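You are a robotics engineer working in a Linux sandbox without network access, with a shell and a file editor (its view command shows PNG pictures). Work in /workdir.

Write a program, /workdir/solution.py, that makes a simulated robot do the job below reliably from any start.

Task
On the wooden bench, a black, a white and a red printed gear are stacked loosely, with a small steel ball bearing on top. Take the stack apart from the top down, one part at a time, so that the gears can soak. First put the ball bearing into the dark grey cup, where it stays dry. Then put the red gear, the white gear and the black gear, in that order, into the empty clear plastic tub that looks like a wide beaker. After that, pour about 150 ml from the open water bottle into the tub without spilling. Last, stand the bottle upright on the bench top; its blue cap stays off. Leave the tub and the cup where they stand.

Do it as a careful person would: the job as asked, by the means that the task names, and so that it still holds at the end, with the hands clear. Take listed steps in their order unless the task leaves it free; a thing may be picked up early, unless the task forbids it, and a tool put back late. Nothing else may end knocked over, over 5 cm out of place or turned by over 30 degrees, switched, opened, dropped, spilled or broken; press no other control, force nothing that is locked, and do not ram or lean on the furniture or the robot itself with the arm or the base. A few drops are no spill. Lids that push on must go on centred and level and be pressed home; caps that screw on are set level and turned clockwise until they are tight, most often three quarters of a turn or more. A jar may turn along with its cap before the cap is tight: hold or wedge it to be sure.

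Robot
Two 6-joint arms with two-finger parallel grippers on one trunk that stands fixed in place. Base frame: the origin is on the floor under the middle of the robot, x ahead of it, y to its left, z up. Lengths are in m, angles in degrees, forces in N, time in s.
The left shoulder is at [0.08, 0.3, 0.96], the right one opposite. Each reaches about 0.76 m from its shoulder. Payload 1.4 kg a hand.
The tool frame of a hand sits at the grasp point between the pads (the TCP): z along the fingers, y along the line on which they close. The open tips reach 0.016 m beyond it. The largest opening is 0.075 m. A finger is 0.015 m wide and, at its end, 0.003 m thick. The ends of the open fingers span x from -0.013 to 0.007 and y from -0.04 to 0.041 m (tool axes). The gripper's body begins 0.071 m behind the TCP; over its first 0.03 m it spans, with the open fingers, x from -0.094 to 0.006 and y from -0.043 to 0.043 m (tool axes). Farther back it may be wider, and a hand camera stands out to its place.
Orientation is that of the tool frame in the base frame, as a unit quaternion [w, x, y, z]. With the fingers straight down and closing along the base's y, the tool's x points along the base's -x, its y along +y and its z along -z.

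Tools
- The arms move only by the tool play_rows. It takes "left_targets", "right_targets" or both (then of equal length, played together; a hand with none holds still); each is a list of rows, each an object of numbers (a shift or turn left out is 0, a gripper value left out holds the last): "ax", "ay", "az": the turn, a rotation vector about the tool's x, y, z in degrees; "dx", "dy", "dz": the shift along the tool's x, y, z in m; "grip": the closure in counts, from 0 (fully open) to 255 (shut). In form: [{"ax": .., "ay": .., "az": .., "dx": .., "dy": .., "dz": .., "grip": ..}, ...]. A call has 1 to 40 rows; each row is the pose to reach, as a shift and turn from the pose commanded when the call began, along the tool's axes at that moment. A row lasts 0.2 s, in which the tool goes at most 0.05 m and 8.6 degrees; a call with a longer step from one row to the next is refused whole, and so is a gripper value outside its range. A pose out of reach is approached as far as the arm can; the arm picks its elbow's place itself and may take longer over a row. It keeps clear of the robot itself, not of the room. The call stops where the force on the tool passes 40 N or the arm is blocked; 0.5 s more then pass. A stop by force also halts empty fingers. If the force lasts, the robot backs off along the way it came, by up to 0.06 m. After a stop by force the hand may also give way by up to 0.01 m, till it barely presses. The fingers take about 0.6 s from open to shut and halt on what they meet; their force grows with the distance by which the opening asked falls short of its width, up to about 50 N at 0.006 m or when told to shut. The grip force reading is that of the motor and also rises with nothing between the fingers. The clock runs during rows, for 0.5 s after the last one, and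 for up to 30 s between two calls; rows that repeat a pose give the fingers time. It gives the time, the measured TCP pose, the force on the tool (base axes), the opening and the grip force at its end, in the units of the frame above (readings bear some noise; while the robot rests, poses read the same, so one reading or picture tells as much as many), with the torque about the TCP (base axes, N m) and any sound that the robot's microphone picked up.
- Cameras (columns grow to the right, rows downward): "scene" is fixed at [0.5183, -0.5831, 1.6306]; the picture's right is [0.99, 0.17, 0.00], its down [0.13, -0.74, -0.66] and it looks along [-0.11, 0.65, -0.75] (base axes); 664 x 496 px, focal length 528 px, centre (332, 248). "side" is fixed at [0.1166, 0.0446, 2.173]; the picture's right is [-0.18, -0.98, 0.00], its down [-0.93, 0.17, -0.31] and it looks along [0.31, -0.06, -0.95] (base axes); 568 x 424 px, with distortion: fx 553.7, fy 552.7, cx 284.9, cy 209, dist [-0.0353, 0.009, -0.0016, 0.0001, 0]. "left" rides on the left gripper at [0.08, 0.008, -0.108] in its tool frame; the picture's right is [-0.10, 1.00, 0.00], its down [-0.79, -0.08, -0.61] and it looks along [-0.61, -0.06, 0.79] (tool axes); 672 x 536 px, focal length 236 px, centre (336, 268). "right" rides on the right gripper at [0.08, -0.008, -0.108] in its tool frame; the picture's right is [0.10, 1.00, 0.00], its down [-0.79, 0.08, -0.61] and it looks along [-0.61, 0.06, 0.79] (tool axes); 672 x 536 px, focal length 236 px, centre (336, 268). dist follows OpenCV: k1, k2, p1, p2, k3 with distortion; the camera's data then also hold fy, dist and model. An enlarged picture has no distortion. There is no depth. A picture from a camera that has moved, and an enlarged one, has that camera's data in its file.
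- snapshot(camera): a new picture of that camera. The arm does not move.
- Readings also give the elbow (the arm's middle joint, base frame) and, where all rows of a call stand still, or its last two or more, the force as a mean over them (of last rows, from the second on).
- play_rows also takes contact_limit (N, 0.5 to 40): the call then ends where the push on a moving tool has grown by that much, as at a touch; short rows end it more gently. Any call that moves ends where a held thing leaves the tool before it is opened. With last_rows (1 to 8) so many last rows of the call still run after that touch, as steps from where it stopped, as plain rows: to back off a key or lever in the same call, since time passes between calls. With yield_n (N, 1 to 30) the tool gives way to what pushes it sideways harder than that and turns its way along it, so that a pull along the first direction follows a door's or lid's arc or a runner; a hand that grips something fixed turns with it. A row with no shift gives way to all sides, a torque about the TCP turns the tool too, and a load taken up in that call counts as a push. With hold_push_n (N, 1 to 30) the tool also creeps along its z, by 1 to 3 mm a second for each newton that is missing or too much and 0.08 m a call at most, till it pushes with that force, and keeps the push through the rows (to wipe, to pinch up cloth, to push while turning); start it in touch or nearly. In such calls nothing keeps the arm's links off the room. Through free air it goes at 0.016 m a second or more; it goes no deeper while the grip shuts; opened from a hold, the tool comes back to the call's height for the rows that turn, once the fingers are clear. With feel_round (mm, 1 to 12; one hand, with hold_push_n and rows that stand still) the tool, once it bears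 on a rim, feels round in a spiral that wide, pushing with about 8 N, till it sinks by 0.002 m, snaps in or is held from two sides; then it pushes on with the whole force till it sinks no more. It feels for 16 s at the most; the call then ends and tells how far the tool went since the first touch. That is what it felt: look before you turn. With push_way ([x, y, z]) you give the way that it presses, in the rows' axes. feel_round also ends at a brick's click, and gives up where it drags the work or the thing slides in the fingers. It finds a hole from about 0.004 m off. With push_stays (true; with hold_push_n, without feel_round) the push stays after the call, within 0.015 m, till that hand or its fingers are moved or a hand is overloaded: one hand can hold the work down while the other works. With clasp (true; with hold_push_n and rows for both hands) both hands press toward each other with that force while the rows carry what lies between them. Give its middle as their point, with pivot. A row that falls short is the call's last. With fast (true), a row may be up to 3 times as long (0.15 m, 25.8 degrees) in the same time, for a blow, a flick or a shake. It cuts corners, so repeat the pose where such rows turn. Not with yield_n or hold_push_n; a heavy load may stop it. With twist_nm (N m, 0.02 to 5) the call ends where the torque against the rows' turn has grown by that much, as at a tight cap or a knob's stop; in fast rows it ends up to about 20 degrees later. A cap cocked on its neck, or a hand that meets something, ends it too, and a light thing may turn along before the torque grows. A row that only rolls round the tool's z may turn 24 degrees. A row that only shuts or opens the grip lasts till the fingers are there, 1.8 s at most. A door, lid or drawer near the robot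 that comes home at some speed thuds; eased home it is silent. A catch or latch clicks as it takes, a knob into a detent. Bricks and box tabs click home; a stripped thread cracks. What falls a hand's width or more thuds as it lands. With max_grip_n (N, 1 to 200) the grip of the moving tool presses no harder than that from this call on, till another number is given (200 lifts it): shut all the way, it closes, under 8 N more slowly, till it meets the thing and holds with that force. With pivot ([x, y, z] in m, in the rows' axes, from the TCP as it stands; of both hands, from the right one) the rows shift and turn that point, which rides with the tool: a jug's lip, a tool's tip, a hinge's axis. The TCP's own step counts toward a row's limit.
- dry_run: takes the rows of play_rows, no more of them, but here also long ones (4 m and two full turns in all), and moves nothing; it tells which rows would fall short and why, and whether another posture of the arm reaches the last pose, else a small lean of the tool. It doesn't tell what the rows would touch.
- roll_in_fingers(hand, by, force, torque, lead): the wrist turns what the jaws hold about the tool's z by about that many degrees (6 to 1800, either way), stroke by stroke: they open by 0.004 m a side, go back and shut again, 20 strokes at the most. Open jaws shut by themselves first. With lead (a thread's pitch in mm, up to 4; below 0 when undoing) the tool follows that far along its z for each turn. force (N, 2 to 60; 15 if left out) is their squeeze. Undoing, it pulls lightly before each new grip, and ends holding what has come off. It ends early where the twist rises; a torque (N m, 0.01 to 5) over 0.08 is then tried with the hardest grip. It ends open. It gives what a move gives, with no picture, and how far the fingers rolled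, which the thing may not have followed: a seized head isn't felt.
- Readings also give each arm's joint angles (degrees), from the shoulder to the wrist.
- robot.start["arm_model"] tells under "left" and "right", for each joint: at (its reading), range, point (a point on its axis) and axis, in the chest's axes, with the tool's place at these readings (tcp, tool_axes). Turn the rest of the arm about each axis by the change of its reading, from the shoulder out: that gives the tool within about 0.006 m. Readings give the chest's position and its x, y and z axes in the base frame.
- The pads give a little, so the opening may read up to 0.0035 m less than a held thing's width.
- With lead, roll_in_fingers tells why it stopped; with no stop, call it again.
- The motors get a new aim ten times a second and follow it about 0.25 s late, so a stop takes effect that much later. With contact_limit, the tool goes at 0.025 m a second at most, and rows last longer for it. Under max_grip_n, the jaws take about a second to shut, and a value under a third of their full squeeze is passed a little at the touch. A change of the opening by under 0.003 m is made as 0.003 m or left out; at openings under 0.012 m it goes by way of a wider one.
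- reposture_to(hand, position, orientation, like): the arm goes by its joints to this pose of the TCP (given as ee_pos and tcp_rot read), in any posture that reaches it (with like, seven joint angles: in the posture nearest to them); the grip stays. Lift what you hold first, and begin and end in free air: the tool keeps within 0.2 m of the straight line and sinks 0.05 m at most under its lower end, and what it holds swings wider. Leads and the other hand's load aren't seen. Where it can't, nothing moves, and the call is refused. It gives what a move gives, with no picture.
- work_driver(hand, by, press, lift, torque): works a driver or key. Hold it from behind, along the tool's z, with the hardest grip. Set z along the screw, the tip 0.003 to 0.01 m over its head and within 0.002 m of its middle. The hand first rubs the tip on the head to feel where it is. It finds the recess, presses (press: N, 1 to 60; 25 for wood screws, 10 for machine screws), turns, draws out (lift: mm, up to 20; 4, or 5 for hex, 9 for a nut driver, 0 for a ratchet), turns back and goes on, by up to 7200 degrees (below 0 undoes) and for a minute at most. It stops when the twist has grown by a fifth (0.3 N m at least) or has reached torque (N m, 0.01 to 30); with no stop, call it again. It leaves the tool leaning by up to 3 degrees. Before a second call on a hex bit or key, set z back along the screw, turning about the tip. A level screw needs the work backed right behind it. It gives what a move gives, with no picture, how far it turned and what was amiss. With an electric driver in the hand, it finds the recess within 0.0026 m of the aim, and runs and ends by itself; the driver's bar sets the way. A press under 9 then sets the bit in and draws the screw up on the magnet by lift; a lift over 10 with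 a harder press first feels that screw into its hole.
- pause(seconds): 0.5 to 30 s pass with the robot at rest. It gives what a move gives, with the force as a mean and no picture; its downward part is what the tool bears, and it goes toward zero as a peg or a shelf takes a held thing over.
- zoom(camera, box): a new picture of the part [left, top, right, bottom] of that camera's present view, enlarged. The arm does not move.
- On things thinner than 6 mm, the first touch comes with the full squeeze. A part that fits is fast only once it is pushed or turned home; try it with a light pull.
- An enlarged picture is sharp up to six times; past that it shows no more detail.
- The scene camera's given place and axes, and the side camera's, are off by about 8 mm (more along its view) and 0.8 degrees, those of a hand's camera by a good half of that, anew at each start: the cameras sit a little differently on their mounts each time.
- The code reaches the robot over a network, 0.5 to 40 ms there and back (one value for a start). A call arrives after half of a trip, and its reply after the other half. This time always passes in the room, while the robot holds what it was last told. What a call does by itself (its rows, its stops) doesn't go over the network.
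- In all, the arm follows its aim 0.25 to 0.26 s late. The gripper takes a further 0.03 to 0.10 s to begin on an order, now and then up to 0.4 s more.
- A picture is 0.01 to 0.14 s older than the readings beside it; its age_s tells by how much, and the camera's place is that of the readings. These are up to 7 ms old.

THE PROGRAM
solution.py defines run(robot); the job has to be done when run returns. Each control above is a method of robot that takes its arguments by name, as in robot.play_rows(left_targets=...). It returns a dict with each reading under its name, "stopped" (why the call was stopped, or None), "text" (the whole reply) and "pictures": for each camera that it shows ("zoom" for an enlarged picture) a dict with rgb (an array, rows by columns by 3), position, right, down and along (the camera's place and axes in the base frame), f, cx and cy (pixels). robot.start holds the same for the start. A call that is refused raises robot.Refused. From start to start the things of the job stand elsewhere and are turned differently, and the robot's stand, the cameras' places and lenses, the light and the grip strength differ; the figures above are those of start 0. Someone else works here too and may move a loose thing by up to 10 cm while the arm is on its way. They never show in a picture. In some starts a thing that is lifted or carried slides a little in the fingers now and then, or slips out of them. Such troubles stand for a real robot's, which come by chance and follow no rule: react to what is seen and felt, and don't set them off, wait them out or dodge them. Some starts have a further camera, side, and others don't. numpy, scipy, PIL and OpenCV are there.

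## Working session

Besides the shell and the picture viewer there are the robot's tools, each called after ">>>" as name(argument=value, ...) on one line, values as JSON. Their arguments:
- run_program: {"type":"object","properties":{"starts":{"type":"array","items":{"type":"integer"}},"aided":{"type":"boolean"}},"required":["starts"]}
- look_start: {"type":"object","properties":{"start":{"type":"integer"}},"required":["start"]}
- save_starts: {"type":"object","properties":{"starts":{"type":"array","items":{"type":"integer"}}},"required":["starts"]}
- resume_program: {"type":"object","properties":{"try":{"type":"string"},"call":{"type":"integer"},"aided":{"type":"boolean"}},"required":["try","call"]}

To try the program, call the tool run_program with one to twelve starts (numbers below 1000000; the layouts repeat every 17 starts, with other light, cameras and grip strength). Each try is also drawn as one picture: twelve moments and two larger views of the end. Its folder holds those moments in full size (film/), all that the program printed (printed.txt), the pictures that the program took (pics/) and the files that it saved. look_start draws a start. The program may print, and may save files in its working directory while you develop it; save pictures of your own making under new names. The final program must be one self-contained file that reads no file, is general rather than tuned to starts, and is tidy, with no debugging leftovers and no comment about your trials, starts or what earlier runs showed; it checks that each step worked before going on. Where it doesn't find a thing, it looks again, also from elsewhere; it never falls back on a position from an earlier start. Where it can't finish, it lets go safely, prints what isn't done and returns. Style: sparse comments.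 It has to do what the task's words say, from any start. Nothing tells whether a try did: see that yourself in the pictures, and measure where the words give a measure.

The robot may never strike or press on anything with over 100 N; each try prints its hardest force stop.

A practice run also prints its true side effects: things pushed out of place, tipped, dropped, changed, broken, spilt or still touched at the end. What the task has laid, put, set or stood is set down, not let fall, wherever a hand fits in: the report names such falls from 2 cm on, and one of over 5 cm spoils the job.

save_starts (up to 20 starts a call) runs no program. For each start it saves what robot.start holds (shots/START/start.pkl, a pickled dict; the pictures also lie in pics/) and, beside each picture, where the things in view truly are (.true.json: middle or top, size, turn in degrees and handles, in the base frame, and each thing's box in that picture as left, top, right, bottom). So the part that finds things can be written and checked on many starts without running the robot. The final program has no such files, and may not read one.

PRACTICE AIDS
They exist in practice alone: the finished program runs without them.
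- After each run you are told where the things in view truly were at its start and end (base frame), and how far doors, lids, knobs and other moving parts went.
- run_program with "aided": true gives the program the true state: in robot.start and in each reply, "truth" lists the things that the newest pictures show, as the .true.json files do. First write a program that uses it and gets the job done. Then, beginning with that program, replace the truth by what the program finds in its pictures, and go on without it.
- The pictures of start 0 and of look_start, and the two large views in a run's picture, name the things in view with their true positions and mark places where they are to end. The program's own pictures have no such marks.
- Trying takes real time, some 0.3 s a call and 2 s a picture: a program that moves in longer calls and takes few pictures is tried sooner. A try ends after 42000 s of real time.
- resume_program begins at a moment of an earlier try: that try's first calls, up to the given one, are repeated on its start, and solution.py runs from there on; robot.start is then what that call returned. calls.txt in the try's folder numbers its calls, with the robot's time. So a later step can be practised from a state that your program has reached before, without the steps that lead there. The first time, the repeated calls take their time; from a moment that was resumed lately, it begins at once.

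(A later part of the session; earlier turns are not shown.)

```bash
cd /workdir/dev; cat j2.py; cat t65.py
```

```text
PARKED = {"left": (np.array([0.28, 0.4, 1.0]), facing(10, 20)), "right": (np.array([0.28, -0.4, 1.0]), facing(-10, 20))}


class Bench:
    """Knows where the things stand, as the scene camera sees them; each arm adds its own offset."""

    def __init__(self, robot):
        self.robot, self.scene = robot, Scene(robot)
        self.arms = [Arm(robot, "left"), Arm(robot, "right")]
        self.at, self.fits, self.done, self.pile = {}, {}, {}, {}
        self.stack = self.surprise = None
        self.poured, self.setbacks, self.rng = 0.0, 0, np.random.default_rng(0)

    def other(self, arm):
        return self.arms[arm is self.arms[0]]

    def best(self, scores):
        """The best of some choices; after setbacks, one of the next best."""
        return np.argmax(scores + 0.0015 * self.setbacks * self.rng.normal(size=len(scores)))

    # -- free space

    def posts(self, arm, skip=()):
        """The bench, the low and the tall clutter at its back, and the job's things."""
        back = 0.6 if self.stack is None else self.stack[0] + 0.13
        posts = [(0.6, 0, 5, BENCH), (back + 5, 0, 5, BENCH + 0.045), (back + 5.13, 0, 5, BENCH + 0.35)]
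        posts += [(x, y, r, z + h) for name, (x, y, z) in self.at.items() if name not in skip for r, h in SIZES[name]]
        return posts + np.insert(arm.offset, 2, 0)

    def room(self, arm, q, skip=(), opening=None, within=(), loaded=True):
        """Free space round the arm at many postures. The fingers may come close to the things within."""
        other, balls = self.other(arm), arm.balls(q) if loaded else arm_balls(arm.side, q)
        fingers = place(*tool_pose(arm.side, q), finger_points(opening or arm.width()))
        return np.min([gap_to_posts(*balls, self.posts(arm, skip)),
                       gap_to_balls(*balls, *other.balls(other.posture())) - 0.06,
                       gap_to_posts(fingers, 0, self.posts(arm, (*skip, *within))[1 if within else 0:])], 0)

    def rate_poses(self, arm, p, R, **options):
        """Scores choices of a row of poses by their free space and by the joints' reserve."""
        q, margin = arm.joints(p, R)
        room, margin = self.room(arm, q, loaded=False, **options).min(-1), margin.min(-1)
        return np.minimum(room, 0.02) + 5 * np.minimum(room - 0.008, 0) + 0.001 * np.minimum(margin, 10) - (margin < 0)

    def travel(self, arm, p, R, pace=1.0):
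        q = np.clip(arm.joints(p, R)[0], LOW - 3, HIGH + 3)
        path = route(arm.side, arm.posture(), q, lambda q: self.room(arm, q), 0.025)
        if not path or norm(tool_pose(arm.side, q)[0] - p) > 0.02:
            raise Trouble(f"no way for the {arm.side} arm")
        arm.follow(np.concatenate([line(a, b, 1.0) for a, b in zip(path, path[1:])]), pace)

    def draw_back(self, arm):
        """Frees the fingers and takes them out of a tight place."""
        if arm.way_out:
            (opening, p, R), arm.way_out = arm.way_out, None
            if 0.004 < arm.width() < opening - 0.003:
                arm.grip(opening)
            arm.slide(np.r_[p[:2], max(p[2], arm.pose()[0][2])], R, 0.5)

    def rise(self, arm):
        """Takes a hand straight up, leaning no more than it must, and back over things that aren't known yet."""
        p, R = arm.pose()
        stops = np.linspace(p, [*p[:2], BENCH + 0.22], 30)
        q, margin = arm.joints(stops[:, None], R @ turn(1, -np.arange(60)))
        arm.follow(q[np.arange(30), np.argmax(np.minimum(margin, 2), 1)], 0.5)
        p, R = PARKED[arm.side]
        arm.slide(np.r_[p[:2], BENCH + 0.22], R)

    def park(self, arm):
        self.draw_back(arm)
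        (p, R), arm.lean = PARKED[arm.side], np.eye(3)
        if norm(arm.pose()[0] - p) > 0.03:
            self.travel(arm, p, R)

    def watch(self, arm, point, elevation, bearing, rate=None):
        """Brings a hand's camera to a free place from which it looks at a point, best along this bearing."""
        aside, lowered, flatter, distance = choices(np.arange(-70, 71, 10), [0, 6], [0, 4, 8, 12], [0.34, 0.38, 0.42, 0.46])
        R, point = facing(bearing + aside, 82 - elevation + flatter - lowered), point + arm.offset
        eye = point - distance[:, None] * (turn(2, bearing + aside) @ turn(1, elevation - flatter))[..., 0]
        p = eye - R @ arm.eye
        score = self.rate_poses(arm, p[:, None], R[:, None]) - 0.001 * (lowered + flatter) - 0.0003 * np.abs(aside)
        sight = np.linspace(eye, point, 12, axis=1)[:, :-2]
        score += np.minimum(gap_to_posts(sight, 0, self.posts(arm, ("tub",))[1:]), 0.05) - 0.03 * distance
        i = self.best(score + (rate(p, R) if rate else 0))
        if not arm.home:
            arm.grip(OPEN)
        self.travel(arm, p[i], R[i], 0.7 if arm.home else 1.0)

    # -- finding

    def spot(self, camera, name, guess, reach):
        """Fits a thing near a guess and on its level. Gives the fit's score and the foot."""
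        shape, guess = SHAPES[name], guess + camera.offset
        view = camera.look(guess + shape.middle * UP, 1.3 * shape.size + reach)
        lean = 1.0 if camera is self.scene else 3.0
        fit, foot = on_level(view, shape, guess, reach, 0.012 * lean, lean)
        return (fit if self.plausible(name, foot - camera.offset, view) else 0.0), foot - camera.offset

    def plausible(self, name, foot, view):
        """Rules out the clutter, and parts that are far from the stack or seen in or through a vessel."""
        if foot[0] > (0.77 if self.stack is None else self.stack[0] + 0.18):
            return False
        if name not in PARTS:
            return True
        if self.stack is not None and norm(foot - self.stack) > 0.33:
            return False
        for vessel in INSIDE:
            if norm(np.cross(self.at[vessel] + 0.055 * UP - view.eye, unit(foot - view.eye))) < 0.7 * SIZES[vessel][0][0]:
                return False
        return all(norm((foot - self.at[n])[:2]) > SIZES[n][0][0] for n in self.at if n not in PARTS)

    def hunt(self, camera, name):
        """The likeliest places of a thing in all that a camera sees."""
        middle = self.at.get(name, np.array([0.55, 0, BENCH])) * [1, 1, 0] + BENCH * UP + camera.offset
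        if name == "bearing":
            views = (camera.look(middle + [x, y, 0], 0.11) for x, y in zip(*choices((0, -0.15, 0.15), (0, 0.17, -0.17))))
        else:
            views = [camera.look(middle, 10)]
        z = middle[2] + (0 if name == "bearing" else LEVEL.get(name, 0))
        for view in views:
            feet = [foot - camera.offset for foot in search(view, SHAPES[name], z, 8)]
            yield from [foot for foot in feet if self.plausible(name, foot, view)][:1 if name == "bearing" else 3]

    def cameras(self, arms, point):
        """The scene camera, then the hands' cameras from where they are and from above the point."""
        yield self.scene
        for arm in arms:
            if arm.home:
                yield arm
            for elevation, aside in ((55, 0), (40, 35)):
                self.watch(arm, point, elevation, bearing_of(point - shoulder(arm.side)) + aside)
                yield arm
            if not arm.home:
                self.park(arm)

    def find(self, name, guesses=(), arms=None):
        """Finds a thing where it is expected, else anywhere in view, else from elsewhere."""
        guesses = [self.at[name], *guesses] if name in self.at else list(guesses)
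        point = guesses[0] if guesses else np.array([0.53, 0.15 if name == "cup" else -0.12, BENCH])
        sure, best = SURE_FIT[name] + 0.04 * min(self.setbacks, 2), (0.0, None)
        good = max(sure, 0.7 * self.fits.get(name, 0.4))
        for camera in self.cameras(arms or self.arms[::1 if point[1] > 0 else -1], point):
            for places, reach in ((guesses, 0.02), (self.hunt(camera, name), 0.008)):
                for guess in places:
                    best = max(best, self.spot(camera, name, guess, reach), key=lambda found: found[0])
                    if best[0] > max(good, 0.3):
                        break
                if best[0] > good:
                    break
            if best[0] > sure:
                break
        if best[0] < 0.75 * SURE_FIT[name]:
            raise Trouble(f"the {name} can't be found")
        self.fits[name], self.at[name] = best
        if camera is not self.scene and not camera.home:
            self.park(camera)

    def astray(self, part, vessel, arms):
        """Tells whether a part that should be in a vessel is plainly seen outside it, and notes where."""
        for camera in self.cameras(arms, self.at[vessel]):
            for guess in self.hunt(camera, part):
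                fit, foot = self.spot(camera, part, guess, 0.008)
                if fit > 0.3:
                    self.at[part] = foot
                    return True
        return False

    def survey(self):
        """Finds all that is still needed or may be in the way."""
        for name in ("bottle", "tub", "cup"):
            self.find(name)
        gears = [name for name in ("red", "white", "black") if name not in self.done]
        if gears:
            self.find(gears[0])
            top = self.at[gears[0]] * [1, 1, 0] + BENCH * UP
            self.stack = top if self.stack is None else self.stack
            for name in gears[1:]:
                beneath = top + LEVEL.get(name, 0) * UP
                if name not in self.at or norm(self.at[name] - beneath) < 0.005:
                    self.at[name] = beneath
                else:
                    self.at[name] = max((self.spot(self.scene, name, guess, 0.01) for guess in (self.at[name], beneath)),
                                        key=lambda found: found[0])[1]
            if "bearing" not in self.done:
                self.find("bearing", [self.at["red"] + 0.02 * UP])
        if self.surprise:
            (arm, name, foot), self.surprise = self.surprise, None
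            if name in self.at and norm(foot - self.at[name]) < 0.06:
                arm.offset = foot - self.at[name]

    def sight(self, arm, name, reach, **options):
        """Measures a thing with a hand's camera. A small surprise is the arm's offset, a large one a move."""
        foot = arm.measure(SHAPES[name], self.at[name] + arm.offset, reach, **options)
        if foot is None:
            raise Lost(f"the {arm.side} camera doesn't see the {name}")
        if norm(foot - self.at[name] - arm.offset) > (0.025 if arm.offset[:2].any() else 0.045):
            self.at[name], self.surprise = foot - arm.offset, (arm, name, foot)
            raise Moved(f"the {name} isn't where it was expected")
        arm.offset, self.surprise = foot - self.at[name], None
        return foot
# colour share of each gear in see_pile pictures, before / after its release
import sys
exec(open('/workdir/solution.py').read().split('# ---- dev')[0]); exec(open('/workdir/dev/dbg.py').read())
COL={'red':('red',.6),'white':('pale',.45),'black':('dark',.9)}
def share(view,foot,part):
    layer,step=COL[part]; im=view.layer(layer,2.0)
    inside=np.concatenate([ring(r,z,n=24)[0] for r,z in zip(*choices((.01,.02,.03),(.01,.03,.05)))])
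    usual=np.nanmedian(view.sample(im,foot+ring(.052,.03)[0]))
    return np.mean(view.sample(im,foot+inside)-usual>step)
res={}
for d in sorted(glob.glob('/workdir/runs/0[34]*/log.pkl')):
    run=d.split('/')[3]; 
    if run[:3] in('033','034'): continue
    L=pickle.load(open(d,'rb'))[0]; foot=None; stage=0
    for i,e in enumerate(L):
        if e['tag'].startswith('come_over') and e.get('fits') and e['fits'][0][0]=='tub':
            foot=e['fits'][0][2]; part=e['tag'].split()[1] if e['tag'].split()[1]!='tub' else None; put=False; last=i
        if e['tag'].startswith('put') and 'bearing' not in e['tag']: put=e['tag'].split()[1]; before=i-1
        if e['tag'].startswith('see_pile') and foot is not None and put:
            out=[]
            for k in (before,i):
                p=dict(L[k]['pic']); p['rgb']=cv2.imdecode(p['rgb'],1); out.append(share(View(p),foot,put))
            res.setdefault(put,[]).append((*out,run,i)); put=False
for n,r in res.items():
    print(n,len(r),'before max',[(round(x[0],2),x[2],x[3]) for x in sorted(r)[-3:]],'after min',[(round(x[1],2),x[2],x[3]) for x in sorted(r,key=lambda x:x[1])[:4]],'median %.2f'%np.median([x[1] for x in r]))
```

```bash
cd /workdir/dev; cat po.py
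```

```text
# ---------------------------------------------------------------- pouring

WANTED, ENOUGH, ML_PER_DEGREE, LAST_TIP = 150, 130, 17, 106
LEVELS = np.arange(0.016, 0.0581, 0.0005)
Look = namedtuple("Look", "wall inside fit")


def volume(level):
    """The water (ml) that stands this high round the three gears."""
    return np.interp(level, [0.003, 0.023, 0.04, 0.06], [0, 76, 133, 240])


def water_line(now, before):
    """The height and the strength of the clearest line that is new on the tub's wall."""
    rise = np.minimum(now.wall, now.wall - before.wall)
    strength = (rise / (1 + np.abs(rise))).mean(1)
    return LEVELS[3:-3][np.argmax(strength)], strength.max() - np.median(strength)


def changed(now, before):
    return np.mean(np.abs(now.inside - before.inside) > 0.08)


class Pour:
    """Tips the bottle over the tub while the other hand's camera watches."""

    def __init__(self, arm, watcher, tub, gap, way, spin, hold, poured):
        self.arm, self.watcher, self.tub, self.gap = arm, watcher, tub, gap
        self.way, self.spin, self.hold, self.poured = way, spin, hold, poured
        self.tip, self.seen = 0.0, None

    def poses(self, tips):
        return pour_path(self.tub, self.gap, self.way, self.spin, self.hold, tips)

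    def rate_views(self, p, R):
        """Scores poses of the watching hand by their distance from the pouring arm and by their sight of the neck."""
        poses = self.poses([0, 30, 60, 90])
        balls, radii = self.arm.balls(self.arm.joints(*poses)[0])
        mine = arm_balls(self.watcher.side, self.watcher.joints(p, R)[0])
        room = gap_to_balls(*mine, balls.reshape(-1, 3), np.tile(radii, 4))
        tcp, tool = poses[0][2], poses[1][2]
        neck = tcp + tool @ self.hold[1].T @ (NECK - self.hold[0])
        sight = neck + np.linspace(0.02, 0.08, 4)[:, None] * unit(p + R @ self.watcher.eye - neck)[:, None]
        clear = gap_to_balls(sight, np.zeros(4), place(tcp, tool, PALM[:, :3]), PALM[:, 3])
        return 3 * np.minimum(room, 0.085) + np.minimum(clear, 0.016)

    def tip_to(self, tip, pace, gain=1.0):
        p, R = self.poses(np.linspace(self.tip, tip, int(abs(tip - self.tip) / 2) + 2)[1:])
        self.tip = tip
        self.arm.follow(self.arm.joints(p, R)[0], pace, gain)

    def aim(self):
        """Tips the bottle part way and corrects its pose till its neck is seen where it belongs over the tub."""
        seen = False
        for tip, reach, trust in ((42, 0.05, 0.8), (53, 0.02, 0.6), (66, 0.012, 0.0)):
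            self.tip_to(tip, 0.5)
            reach = reach if seen or not trust else 0.05
            p, tool = self.arm.pose()
            R = tool @ self.hold[1].T
            neck = self.seen + p + R @ (NECK - self.hold[0]) - self.tub
            view = self.watcher.look(neck - 0.02 * R[:, 2], 0.05 + reach)
            found, axes, fit = locate(view, SHAPES["neck" if trust else "collar"], neck, R, reach, 0.008, 1 + 5 * trust)
            if fit > 0.14:
                ray, sure = unit(found - view.eye), np.interp(fit, [0.15, 0.3], [0.2, 0.5])
                found = view.eye + ray * (sure * norm(found - view.eye) + (1 - sure) * norm(neck - view.eye))
                R = rotation(trust * np.degrees(np.cross(R[:, 2], axes[:, 2]))) @ R
                self.hold = self.hold[0], R.T @ tool
                self.tub, seen = p + R @ (NECK - self.hold[0]) - (found - self.seen), True
        if not seen:
            raise Lost("the bottle's neck isn't seen over the tub")
        self.tip_to(72, 0.5)

    def look(self):
        """How the colour of the tub's far wall changes with height, the fine detail of its inside, and its outline's fit."""
        view = self.watcher.look(self.seen + 0.045 * UP, 0.085)
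        R = turn(2, bearing_of(view.eye - self.seen))
        wall = np.array([ring(inner_radius("tub", z), z, 100, 260, 90)[0] for z in LEVELS])
        inside = np.array([ring(share * inner_radius("tub", z), z, n=120)[0]
                           for share, z in zip(*choices((0.5, 0.75, 1), np.arange(0.003, 0.05, 0.003)))])
        warm, light = (view.sample(view.layer(name, 1.2), place(self.seen, R, wall)) for name in ("warm", "light"))
        fine, broad = (view.sample(view.layer("light", blur), place(self.seen, R, inside)) for blur in (1.5, 6))
        inside = (fine - broad) * np.minimum(np.exp(broad - np.nanmedian(broad)), 1)
        fit = SHAPES["tub"].rate(view, self.seen[None] + SHAPES["tub"].middle * UP, np.eye(3)[None], 0.002)[0]
        return Look(np.nan_to_num((warm[6:] - warm[:-6]) * (light[6:] - light[:-6] < 0.55) / 0.15), inside, fit)

    def stream(self, onset):
        """Tips on till enough has run out, going by the tip since the first splash and by the rising water line."""
        looks = 2 * [self.look()]
        while self.poured < WANTED and self.tip < LAST_TIP:
            step = 0.8 if self.poured else 1.2
            self.tip_to(self.tip + step, 1.0, 0.25)
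            looks.append(self.look())
            splashing, (level, strength) = changed(looks[-1], looks[-2]) > 0.02, water_line(looks[-1], looks[-3])
            if not self.poured and splashing:
                onset = min(onset, self.tip + 0.7)
            elif not self.poured and strength < 0.22:
                onset = LAST_TIP
            self.poured += ML_PER_DEGREE * np.clip(self.tip - onset, 0, step)
            if self.tip > onset or strength > 0.22:
                onset, error = min(onset, self.tip), volume(level + 0.005) - self.poured
                if abs(error) < np.interp(strength, [0.17, 0.3], [45, 150]):
                    self.poured += np.clip(4 * (strength - 0.07), 0, 0.6) * error

    def gauge(self, dry):
        """Reads how much is in the tub once the water has calmed."""
        lines = []
        for seconds in (2.5, 0.5, 0.6):
            self.arm.robot.pause(seconds=seconds)
            look = self.look()
            lines.append(water_line(look, dry))
        level, strength = np.median(lines, axis=0)
        if strength > 0.15:
            return volume(level)
        return self.poured if changed(look, dry) > 0.06 else 0.0

    def fill(self):
        self.tip_to(74, 0.5, 0.25)
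        dry, onset = self.look(), LAST_TIP
        if dry.fit < 0.08 and not self.poured:
            raise Lost("the tub isn't under the bottle")
        while True:
            self.stream(onset)
            top = self.tip
            self.tip_to(top - 10, 1.3, 0.25)
            self.poured = self.gauge(dry)
            if self.poured > ENOUGH:
                return
            if top >= LAST_TIP:
                raise Trouble(f"only {self.poured:.0f} ml have run out")
            self.tip_to(top - 3, 0.5, 0.25)
            onset = top - 1.3 if self.poured else LAST_TIP
```

```bash
cd /workdir/dev; cat k.py v0.py s.py
```

```text
"""Take the gear stack apart, put the gears to soak and pour 150 ml of water on them."""
from collections import namedtuple

import cv2
import numpy as np
from scipy import ndimage
from scipy.optimize import least_squares
from scipy.spatial.transform import Rotation

BENCH = 0.85
UP = np.array([0.0, 0.0, 1.0])
OPEN = 0.075


# ---------------------------------------------------------------- geometry

def turn(axis, degrees):
    """Rotation matrices about the x, y or z axis."""
    a = np.radians(np.asarray(degrees, float))
    i, j = (axis + 1) % 3, (axis + 2) % 3
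    m = np.zeros(a.shape + (3, 3))
    m[..., axis, axis] = 1
    m[..., i, i] = m[..., j, j] = np.cos(a)
    m[..., j, i], m[..., i, j] = np.sin(a), -np.sin(a)
    return m


def rotation(vector):
    return Rotation.from_rotvec(vector, degrees=True).as_matrix()


def rotvec(matrix):
    return Rotation.from_matrix(matrix).as_rotvec(degrees=True)


def facing(heading, tilt):
    """Tool axes with a level closing line and the fingers leaning forward from straight down."""
    return turn(2, heading) @ turn(1, 180 - np.asarray(tilt, float))


def norm(v):
    return np.linalg.norm(v, axis=-1)


def unit(v):
    return v / np.maximum(norm(v), 1e-12)[..., None]


def bearing_of(v):
    return np.degrees(np.arctan2(v[..., 1], v[..., 0]))


def choices(*ranges):
    return [a.ravel() for a in np.meshgrid(*ranges, indexing="ij")]


def place(p, R, points):
    """Tool-frame points in the base frame, for one pose or many."""
    return p[..., None, :] + points @ np.swapaxes(R, -1, -2)


# ---------------------------------------------------------------- the arm's body

UPPER, FORE, FORE_BEND, WRIST = 0.264, 0.2522, 13.76, 0.074
WRIST_TO_TCP = np.array([0.044, 0.0, 0.1663])
LOW = np.array([-140.0, -84, 30, -85, -84, -114])
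HIGH = np.array([140.0, 114, 170, 85, 84, 114])
TIP = np.array([0.0, 0.0, 0.016])

FINGER_EDGE = np.array(
    [(6, z) for z in (16, 8, 0, *range(-6, -40, -3), -45, -55, -66)] + list(np.linspace((-6, 16), (-51, -36), 18))
    + [(-62, -43), (-78, -49), (-95, -52), (-95, -68), (-20, -30), (-20, -55), (-50, -60)]) / 1000
PALM = np.array(
    [(x, y, -76, 14) for x in (-84, -58, -30, -4) for y in (-34, 0, 34)]
    + [(-44, 0, z, 32) for z in (-105, -130, -155, -180)] + [(-83, 0, -97, 20)]
    + [(x, 0, -116, 12) for x in (0, 17, 34, 51, 68)] + [(87, 0, -116, 26)]) / 1000


def finger_points(opening):
    x, z = FINGER_EDGE.T
    thick = np.interp(z, [-0.055, -0.014, 0.016], [0.025, 0.0075, 0.003])
    return np.concatenate([np.c_[x, s * (opening / 2 + t), z] for s in (-1, 1) for t in (0 * thick, thick)])


def shoulder(side):
    return np.array([0.06, 0.3 if side == "left" else -0.3, 0.96])


def joints_for(side, p, R):
    """Joint angles for tool poses, and how far (degrees) they stay inside their ranges."""
    w = p - R @ WRIST_TO_TCP - shoulder(side)
    a1 = bearing_of(w)
    m = turn(2, -a1) @ R
    a5 = -np.degrees(np.arcsin(np.clip(m[..., 1, 2], -1, 1)))
    a6 = np.degrees(np.arctan2(m[..., 1, 0], m[..., 1, 1]))
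    pitch = (np.degrees(np.arctan2(m[..., 0, 2], m[..., 2, 2])) + 60) % 360 - 60
    x = norm(w[..., :2]) - 0.02 - WRIST * np.sin(np.radians(pitch))
    z = w[..., 2] - WRIST * np.cos(np.radians(pitch))
    c = (x * x + z * z - UPPER ** 2 - FORE ** 2) / (2 * UPPER * FORE)
    bend = np.arccos(np.clip(c, -1, 1))
    a2 = np.degrees(np.arctan2(x, z) - np.arctan2(FORE * np.sin(bend), UPPER + FORE * np.cos(bend)))
    a3 = np.degrees(bend) + FORE_BEND
    q = np.stack([a1, a2, a3, pitch - a2 - a3, a5, a6], -1)
    return q, np.minimum(q - LOW, HIGH - q).min(-1)


def chain(side, q):
    """Elbow, wrist joint, wrist centre, wrist axes and the tool's pose at these joint angles."""
    yaw = turn(2, q[..., 0])
    elbow = shoulder(side) + 0.02 * yaw[..., 0] + UPPER * (yaw @ turn(1, q[..., 1]))[..., 2]
    joint = elbow + FORE * (yaw @ turn(1, q[..., 1] + q[..., 2] - FORE_BEND))[..., 2]
    axes = yaw @ turn(1, q[..., 1:4].sum(-1))
    centre = joint + WRIST * axes[..., 2]
    R = axes @ turn(0, q[..., 4]) @ turn(2, q[..., 5])
    return elbow, joint, centre, axes, centre + R @ WRIST_TO_TCP, R


def tool_pose(side, q):
    return chain(side, q)[4:]


def arm_balls(side, q):
    """Centres and radii of balls that cover the arm up to the fingers' roots."""
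    elbow, joint, centre, axes, p, R = chain(side, q)
    links = [elbow + t * (joint - elbow) for t in (0.0, 0.3, 0.55, 0.8, 1.0)]
    links += [centre - d * axes[..., 0] for d in (0.055, 0.08)] + [(joint + centre) / 2 - 0.03 * axes[..., 0]]
    radii = np.r_[0.05, 0.045, 0.045, 0.045, 0.048, 0.038, 0.038, 0.04, PALM[:, 3]]
    return np.concatenate([np.stack(links, -2), place(p, R, PALM[:, :3])], -2), radii


def gap_to_posts(points, radii, posts):
    """Least distance from balls to upright cylinders (x, y, radius, top)."""
    gap = np.full(points.shape[:-2], 1.0)
    for x, y, r, top in posts:
        out = np.hypot(points[..., 0] - x, points[..., 1] - y) - r
        over = points[..., 2] - top
        d = np.where((out > 0) & (over > 0), np.hypot(out, over), np.maximum(out, over))
        gap = np.minimum(gap, (d - radii).min(-1))
    return gap


def gap_to_balls(points, radii, others, other_radii):
    squares = (points ** 2).sum(-1)[..., None] + (others ** 2).sum(-1) - 2 * points @ others.T
    return (np.sqrt(np.maximum(squares, 0)) - radii[:, None] - other_radii).min((-2, -1))


def line(q0, q1, step=2.0):
    n = int(np.ceil(np.abs(q1 - q0).max() / step)) + 1
    return np.linspace(q0, q1, max(n, 2))


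def route(side, q0, q1, gap, need=0.02):
    """A short joint path with room around it; gap(q) gives the room at many postures."""
    rng = np.random.default_rng(0)
    ends = gap(np.array([q0, q1]))

    def cost(a, b):
        q = line(a, b, 2.5)
        p = tool_pose(side, q)[0]
        floor = np.full(len(q), need)
        for end, room in zip((q0, q1), ends):
            floor = np.minimum(floor, room - 0.002 + 0.15 * norm(p - tool_pose(side, end)[0]))
        room = gap(q)
        if (room < floor).any():
            return np.inf
        length = norm(np.diff(p, axis=0)) + norm(np.diff(q, axis=0)) * 0.001
        return (length * (1 + (0.05 / np.maximum(room[1:], 0.008)) ** 2)).sum() + 0.03

    best, path = cost(q0, q1), [q0, q1]
    if gap(line(q0, q1)).min() > 0.05:
        return path
    for spread in (12.0, 25.0, 40.0):
        mix = np.clip(rng.uniform(-0.3, 1.3, (400, 1)), 0, 1)
        vias = q0 + mix * (q1 - q0) + rng.normal(size=(400, 6)) * spread * [0.7, 1, 1, 1, 0.5, 0.5]
        vias = np.clip(vias, LOW, HIGH)
        vias = vias[gap(vias) > need + 0.01][:70]
        there = np.array([cost(q0, v) for v in vias])
        back = np.array([cost(v, q1) for v in vias])
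        for i in np.argsort(there)[:7]:
            for j in np.argsort(back)[:7]:
                if there[i] + back[j] < best:
                    total = there[i] + cost(vias[i], vias[j]) + back[j]
                    if total < best:
                        best, path = total, [q0, vias[i], vias[j], q1]
        for v, total in zip(vias, there + back):
            if total < best:
                best, path = total, [q0, v, q1]
        if np.isfinite(best):
            return path
    return None

# ---------------------------------------------------------------- pictures

def smooth(image, sigma):
    return cv2.GaussianBlur(image.astype(np.float32), (0, 0), sigma)


class View:
    """A picture with its camera."""

    def __init__(self, picture):
        self.rgb = picture["rgb"]
        self.eye = np.array(picture["position"], float)
        self.axes = np.array([picture["right"], picture["down"], picture["along"]], float)
        self.f, self.centre = picture["f"], np.array([picture["cx"], picture["cy"]])
        self.size = np.array(self.rgb.shape[1::-1])
        self.layers = {}

    def pixel(self, points):
        d = (points - self.eye) @ self.axes.T
        return self.centre + self.f * d[..., :2] / np.maximum(d[..., 2:], 1e-3)

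    def ray(self, pixels):
        d = (pixels - self.centre) / self.f
        return unit(d @ self.axes[:2] + self.axes[2])

    def layer(self, name, blur):
        """A blurred log-colour channel. The layer haze is warm where wood shows, bare or through clear plastic."""
        key = name, round(max(blur, 0.7), 1)
        if not self.layers:
            r, g, b = np.moveaxis(np.log(smooth(self.rgb, 0.6) + 8), 2, 0)
            self.layers = {"warm": r - b, "red": r - g, "light": g, "pale": b, "dark": -r}
        if key not in self.layers and name == "haze":
            wood = self.wood()
            image = smooth(self.layers["warm"] * wood, key[1]) / np.maximum(smooth(wood, key[1]), 1e-3)
            self.layers[key] = np.where(wood, image, np.float32("nan"))
        elif key not in self.layers:
            self.layers[key] = smooth(self.layers[name], key[1])
        return self.layers[key]

    def wood(self):
        if "wood" not in self.layers:
            warm = self.layer("warm", 1.2)
            brown = np.abs(self.layer("red", 1.2) - 0.39 * warm) < 0.09
            usual = np.percentile(np.r_[warm[brown & (warm > 0.38)], 0.6], 65)
            mask = brown & (warm > 0.47 * usual) & (warm < 1.35 * usual)
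            self.layers["wood"] = ndimage.binary_erosion(mask, iterations=2, border_value=1)
        return self.layers["wood"]

    def sample(self, image, points):
        uv = (self.pixel(points) - 0.5).astype(np.float32)
        flat = uv.reshape(-1, uv.shape[-2], 2)
        return cv2.remap(image, flat, None, cv2.INTER_LINEAR, borderMode=cv2.BORDER_CONSTANT,
                         borderValue=np.nan).reshape(uv.shape[:-1])


def ring(radius, z, start=0, end=360, n=48):
    """Points and tangents of an arc; angle 0 faces the camera."""
    a = np.radians(start + (end - start) * (np.arange(n) + 0.5) / n)
    return np.c_[radius * np.cos(a), radius * np.sin(a), z + 0 * a], np.c_[-np.sin(a), np.cos(a), 0 * a]


def flanks(eye, low, high, n=12):
    """The two outlines of a cone between (radius, z) low and high, and the angle at which they lie."""
    slope = (high[0] - low[0]) / (high[1] - low[1])
    a = np.arccos(np.clip((low[0] + slope * (eye[2] - low[1])) / eye[0], -1, 1))
    r, z = np.linspace(low, high, 2 * n + 1)[1::2].T
    points = np.concatenate([np.c_[r * np.cos(a), s * r * np.sin(a), z] for s in (1, -1)])
    tangents = np.concatenate([np.tile([slope * np.cos(a), s * slope * np.sin(a), 1], (n, 1)) for s in (1, -1)])
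    return (points, tangents), np.degrees(a)


def edge(eye, curve, layer, step, across=None, rough=0.0):
    """A curve across which a layer rises by about step, outwards or along the direction across."""
    points, tangents = curve
    n = unit(np.cross(tangents, points - eye))
    out = points * [1, 1, 0] if across is None else across
    return points, n * np.sign((n * out).sum(-1))[:, None], layer, step, rough


class Shape:
    """Edges of a round thing that stands on its origin; build(eye) lists them for a camera in its x-z plane."""

    def __init__(self, build, middle, grain, size):
        self.build, self.middle, self.grain, self.size = build, middle, grain, size

    def rate(self, view, middles, axes, width):
        """How well the edges lie on the picture's, for many poses; about 0.4 for a good fit."""
        to_eye = ((view.eye - middles)[:, None] @ axes)[:, 0]
        R = axes @ turn(2, bearing_of(to_eye))
        feet = middles - self.middle * axes[..., 2]
        eye = np.array([norm(to_eye[:, :2]).mean(), 0, to_eye[:, 2].mean() + self.middle])
        scale = view.f / norm(to_eye).mean()
        width = max(width, 1.0 / scale)
        total, count = 0, 0
        for points, n, layer, step, rough in self.build(eye):
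            span = max(width, rough)
            image = view.layer(layer, 0.6 * span * scale)
            rise = (view.sample(image, place(feet, R, points + span * n))
                    - view.sample(image, place(feet, R, points - span * n))) / step
            total, count = total + np.nan_to_num(rise / (1 + np.abs(rise))).sum(-1), count + len(points)
        return total / count


def climb(score, start, spread, widths, n=128, rounds=5):
    """Cross-entropy search from coarse to fine; score(x, width) rates many rows at once."""
    rng = np.random.default_rng(0)
    mean, cov = np.array(start, float), np.diag(np.square(spread, dtype=float))
    for width in widths:
        for _ in range(rounds):
            x = rng.multivariate_normal(mean, cov, n, method="eigh")
            x[0] = mean
            best = x[np.argsort(-score(x, width))[:n // 8]]
            d = best - mean
            mean, cov = best.mean(0), 0.6 * d.T @ d / len(d) + 0.4 * cov
        cov = 1.5 * cov
    return mean, float(score(mean[None], widths[-1])[0])


def peaks(points, scores, apart, count):
    chosen = []
    for i in np.argsort(-scores):
        if all(norm(points[i] - points[j]) > apart for j in chosen):
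            chosen.append(i)
            if len(chosen) == count:
                break
    return chosen


def locate(view, shape, foot, axes=np.eye(3), reach=0.02, depth=0.01, lean=3.0, tries=3):
    """Fits a shape near a guess. Gives its foot, its axes and the fit's score."""
    middle = foot + shape.middle * axes[:, 2]
    ray = unit(middle - view.eye)
    across = unit(np.cross(ray, view.axes[1]))
    frame = np.array([across, np.cross(ray, across), ray])
    distance = norm(middle - view.eye)

    def poses(x):
        middles = view.eye + (1 + x[:, 2:3] / distance) * (x[:, :2] @ frame[:2] + distance * ray)
        return middles, axes @ turn(0, x[:, 3]) @ turn(1, x[:, 4])

    def score(x, width):
        doubt = (x[:, 2] / depth) ** 2 + (x[:, 3] ** 2 + x[:, 4] ** 2) / lean ** 2
        return shape.rate(view, *poses(x), width) - 0.001 * doubt

    grain = max(shape.grain, distance / view.f)
    ticks = np.arange(-int(reach / grain), int(reach / grain) + 1) * grain
    deep = min(grain * distance / shape.size, depth)
    grid = np.stack(np.meshgrid(ticks, ticks, [0, -deep, deep] if deep < depth else [0], 0, 0), -1).reshape(-1, 5)
    widths = grain / np.array([1, 2, 4, 8])
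    spread = [grain / 2, grain / 2, deep, lean * 0.7, lean * 0.7]
    fits = [climb(score, grid[i], spread, widths[:2], 64, 4)
            for i in peaks(grid[:, :2], score(grid, grain), 2.5 * grain, tries)]
    x, best = climb(score, max(fits, key=lambda fit: fit[1])[0], np.array(spread) / 2, widths[1:])
    middles, leaned = poses(x[None])
    return middles[0] - shape.middle * leaned[0, :, 2], leaned[0], best


def on_level(view, shape, guess, reach, depth, lean):
    """Fits a shape that stands as high as the guess. Gives the fit's score, cut if the size is wrong, and the foot."""
    foot, axes, fit = locate(view, shape, guess, reach=reach, depth=depth, lean=lean)
    ray = foot + shape.middle * axes[:, 2] - view.eye
    found = view.eye + ray * (guess[2] + shape.middle - view.eye[2]) / ray[2] - shape.middle * UP
    return fit * np.interp(norm(found - foot), [0.055, 0.08], [1, 0.5]), found


def search(view, shape, z, count=3):
    """The likeliest feet of a shape that stands at this height anywhere on the front of the bench."""
    feet, scores = [], []
    for x, y in zip(*choices((0.36, 0.57), np.arange(-0.48, 0.4, 0.16))):
        grain = max(shape.grain, 1.2 * norm(view.eye - [x + 0.1, y + 0.08, z]) / view.f)
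        tile = np.c_[(*choices(np.arange(x, x + 0.21, grain), np.arange(y, y + 0.16, grain), [z]),)]
        uv = view.pixel(tile + shape.middle * UP)
        tile = tile[((uv > 0) & (uv < view.size)).all(-1)]
        if len(tile):
            feet.append(tile)
            scores.append(shape.rate(view, tile + shape.middle * UP, np.eye(3)[None], 0.7 * grain))
    if not feet:
        return []
    feet, scores = np.concatenate(feet), np.concatenate(scores)
    return [feet[i] for i in peaks(feet, scores, shape.size / 2, count)]


# ---------------------------------------------------------------- the things

def bearing_edges(eye):
    return [edge(eye, ring(0.0088, 0.007), "light", 1), edge(eye, ring(0.0064, 0.007, n=32), "dark", 1),
            edge(eye, ring(0.011, 0.007, 90, 270, 24), "warm", 0.5)]


def cup_edges(eye):
    sides, a = flanks(eye, (0.0315, 0), (0.035, 0.075))
    return [edge(eye, sides, "warm", 0.4), edge(eye, ring(0.035, 0.075, a, 360 - a, 36), "warm", 0.4),
            edge(eye, ring(0.0315, 0, -a, a, 24), "warm", 0.4), edge(eye, ring(0.0328, 0.075, -80, 80, 32), "light", 0.5)]


def tub_edges(eye):
    sides, a = flanks(eye, (0.0415, 0.003), (0.049, 0.075))
    return [edge(eye, ring(0.049, 0.075, n=96), "haze", 0.05), edge(eye, sides, "haze", 0.05),
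            edge(eye, ring(0.0384, 0.003, n=48), "haze", 0.04)]


def bottle_edges(eye):
    sides, a = flanks(eye, (0.033, 0.038), (0.033, 0.1135), 20)
    lower, band, upper = (ring(0.033, z, 8 - a, a - 8, 24) for z in (0.038, 0.102, 0.1135))
    return [edge(eye, sides, "warm", 0.3), edge(eye, lower, "light", 0.3, UP), edge(eye, band, "warm", -0.7, UP),
            edge(eye, upper, "warm", 0.7, UP), edge(eye, ring(0.0163, 0.1705), "warm", 0.7)]


def collar_edges(eye):
    return [edge(eye, ring(0.0163, 0, -135, 135), "warm", 0.7), edge(eye, ring(0.0135, 0.003, -120, 120, 32), "warm", -0.7)]


def band_edges(eye, origin=0.0):
    return [edge(eye, ring(0.033, z - origin, -65, 65, 20), "warm", step, UP) for z, step in ((0.102, -0.7), (0.1135, 0.7))]


def neck_edges(eye):
    return [edge(eye, ring(0.016, 0, -110, 110), "warm", 0.7), *band_edges(eye, 0.1705)]


def gear(radius, height, layer, step):
    def edges(eye):
        sides, a = flanks(eye, (radius - 0.0003, 0.001), (radius - 0.0003, height - 0.001))
        return [edge(eye, sides, layer, step, rough=0.0005),
                edge(eye, ring(radius - 0.002, height, a, 360 - a, 28), layer, step, rough=0.0012),
                edge(eye, ring(radius - 0.002, 0, -a, a, 28), layer, step, rough=0.0012)]
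    return Shape(edges, height / 2, 0.0025, radius)


SHAPES = {"bearing": Shape(bearing_edges, 0.007, 0.0012, 0.01), "cup": Shape(cup_edges, 0.05, 0.003, 0.04),
          "tub": Shape(tub_edges, 0.05, 0.003, 0.05), "bottle": Shape(bottle_edges, 0.1, 0.004, 0.06),
          "neck": Shape(neck_edges, 0, 0.0015, 0.017), "collar": Shape(collar_edges, 0, 0.0015, 0.017),
          "band": Shape(band_edges, 0.108, 0.002, 0.033), "red": gear(0.022, 0.017, "red", -0.7),
          "white": gear(0.026, 0.017, "pale", -0.5), "black": gear(0.03, 0.011, "dark", -0.7)}
SURE_FIT = {"cup": 0.27, "tub": 0.16, "bottle": 0.23, "red": 0.22, "white": 0.28, "black": 0.28, "bearing": 0.26}
```

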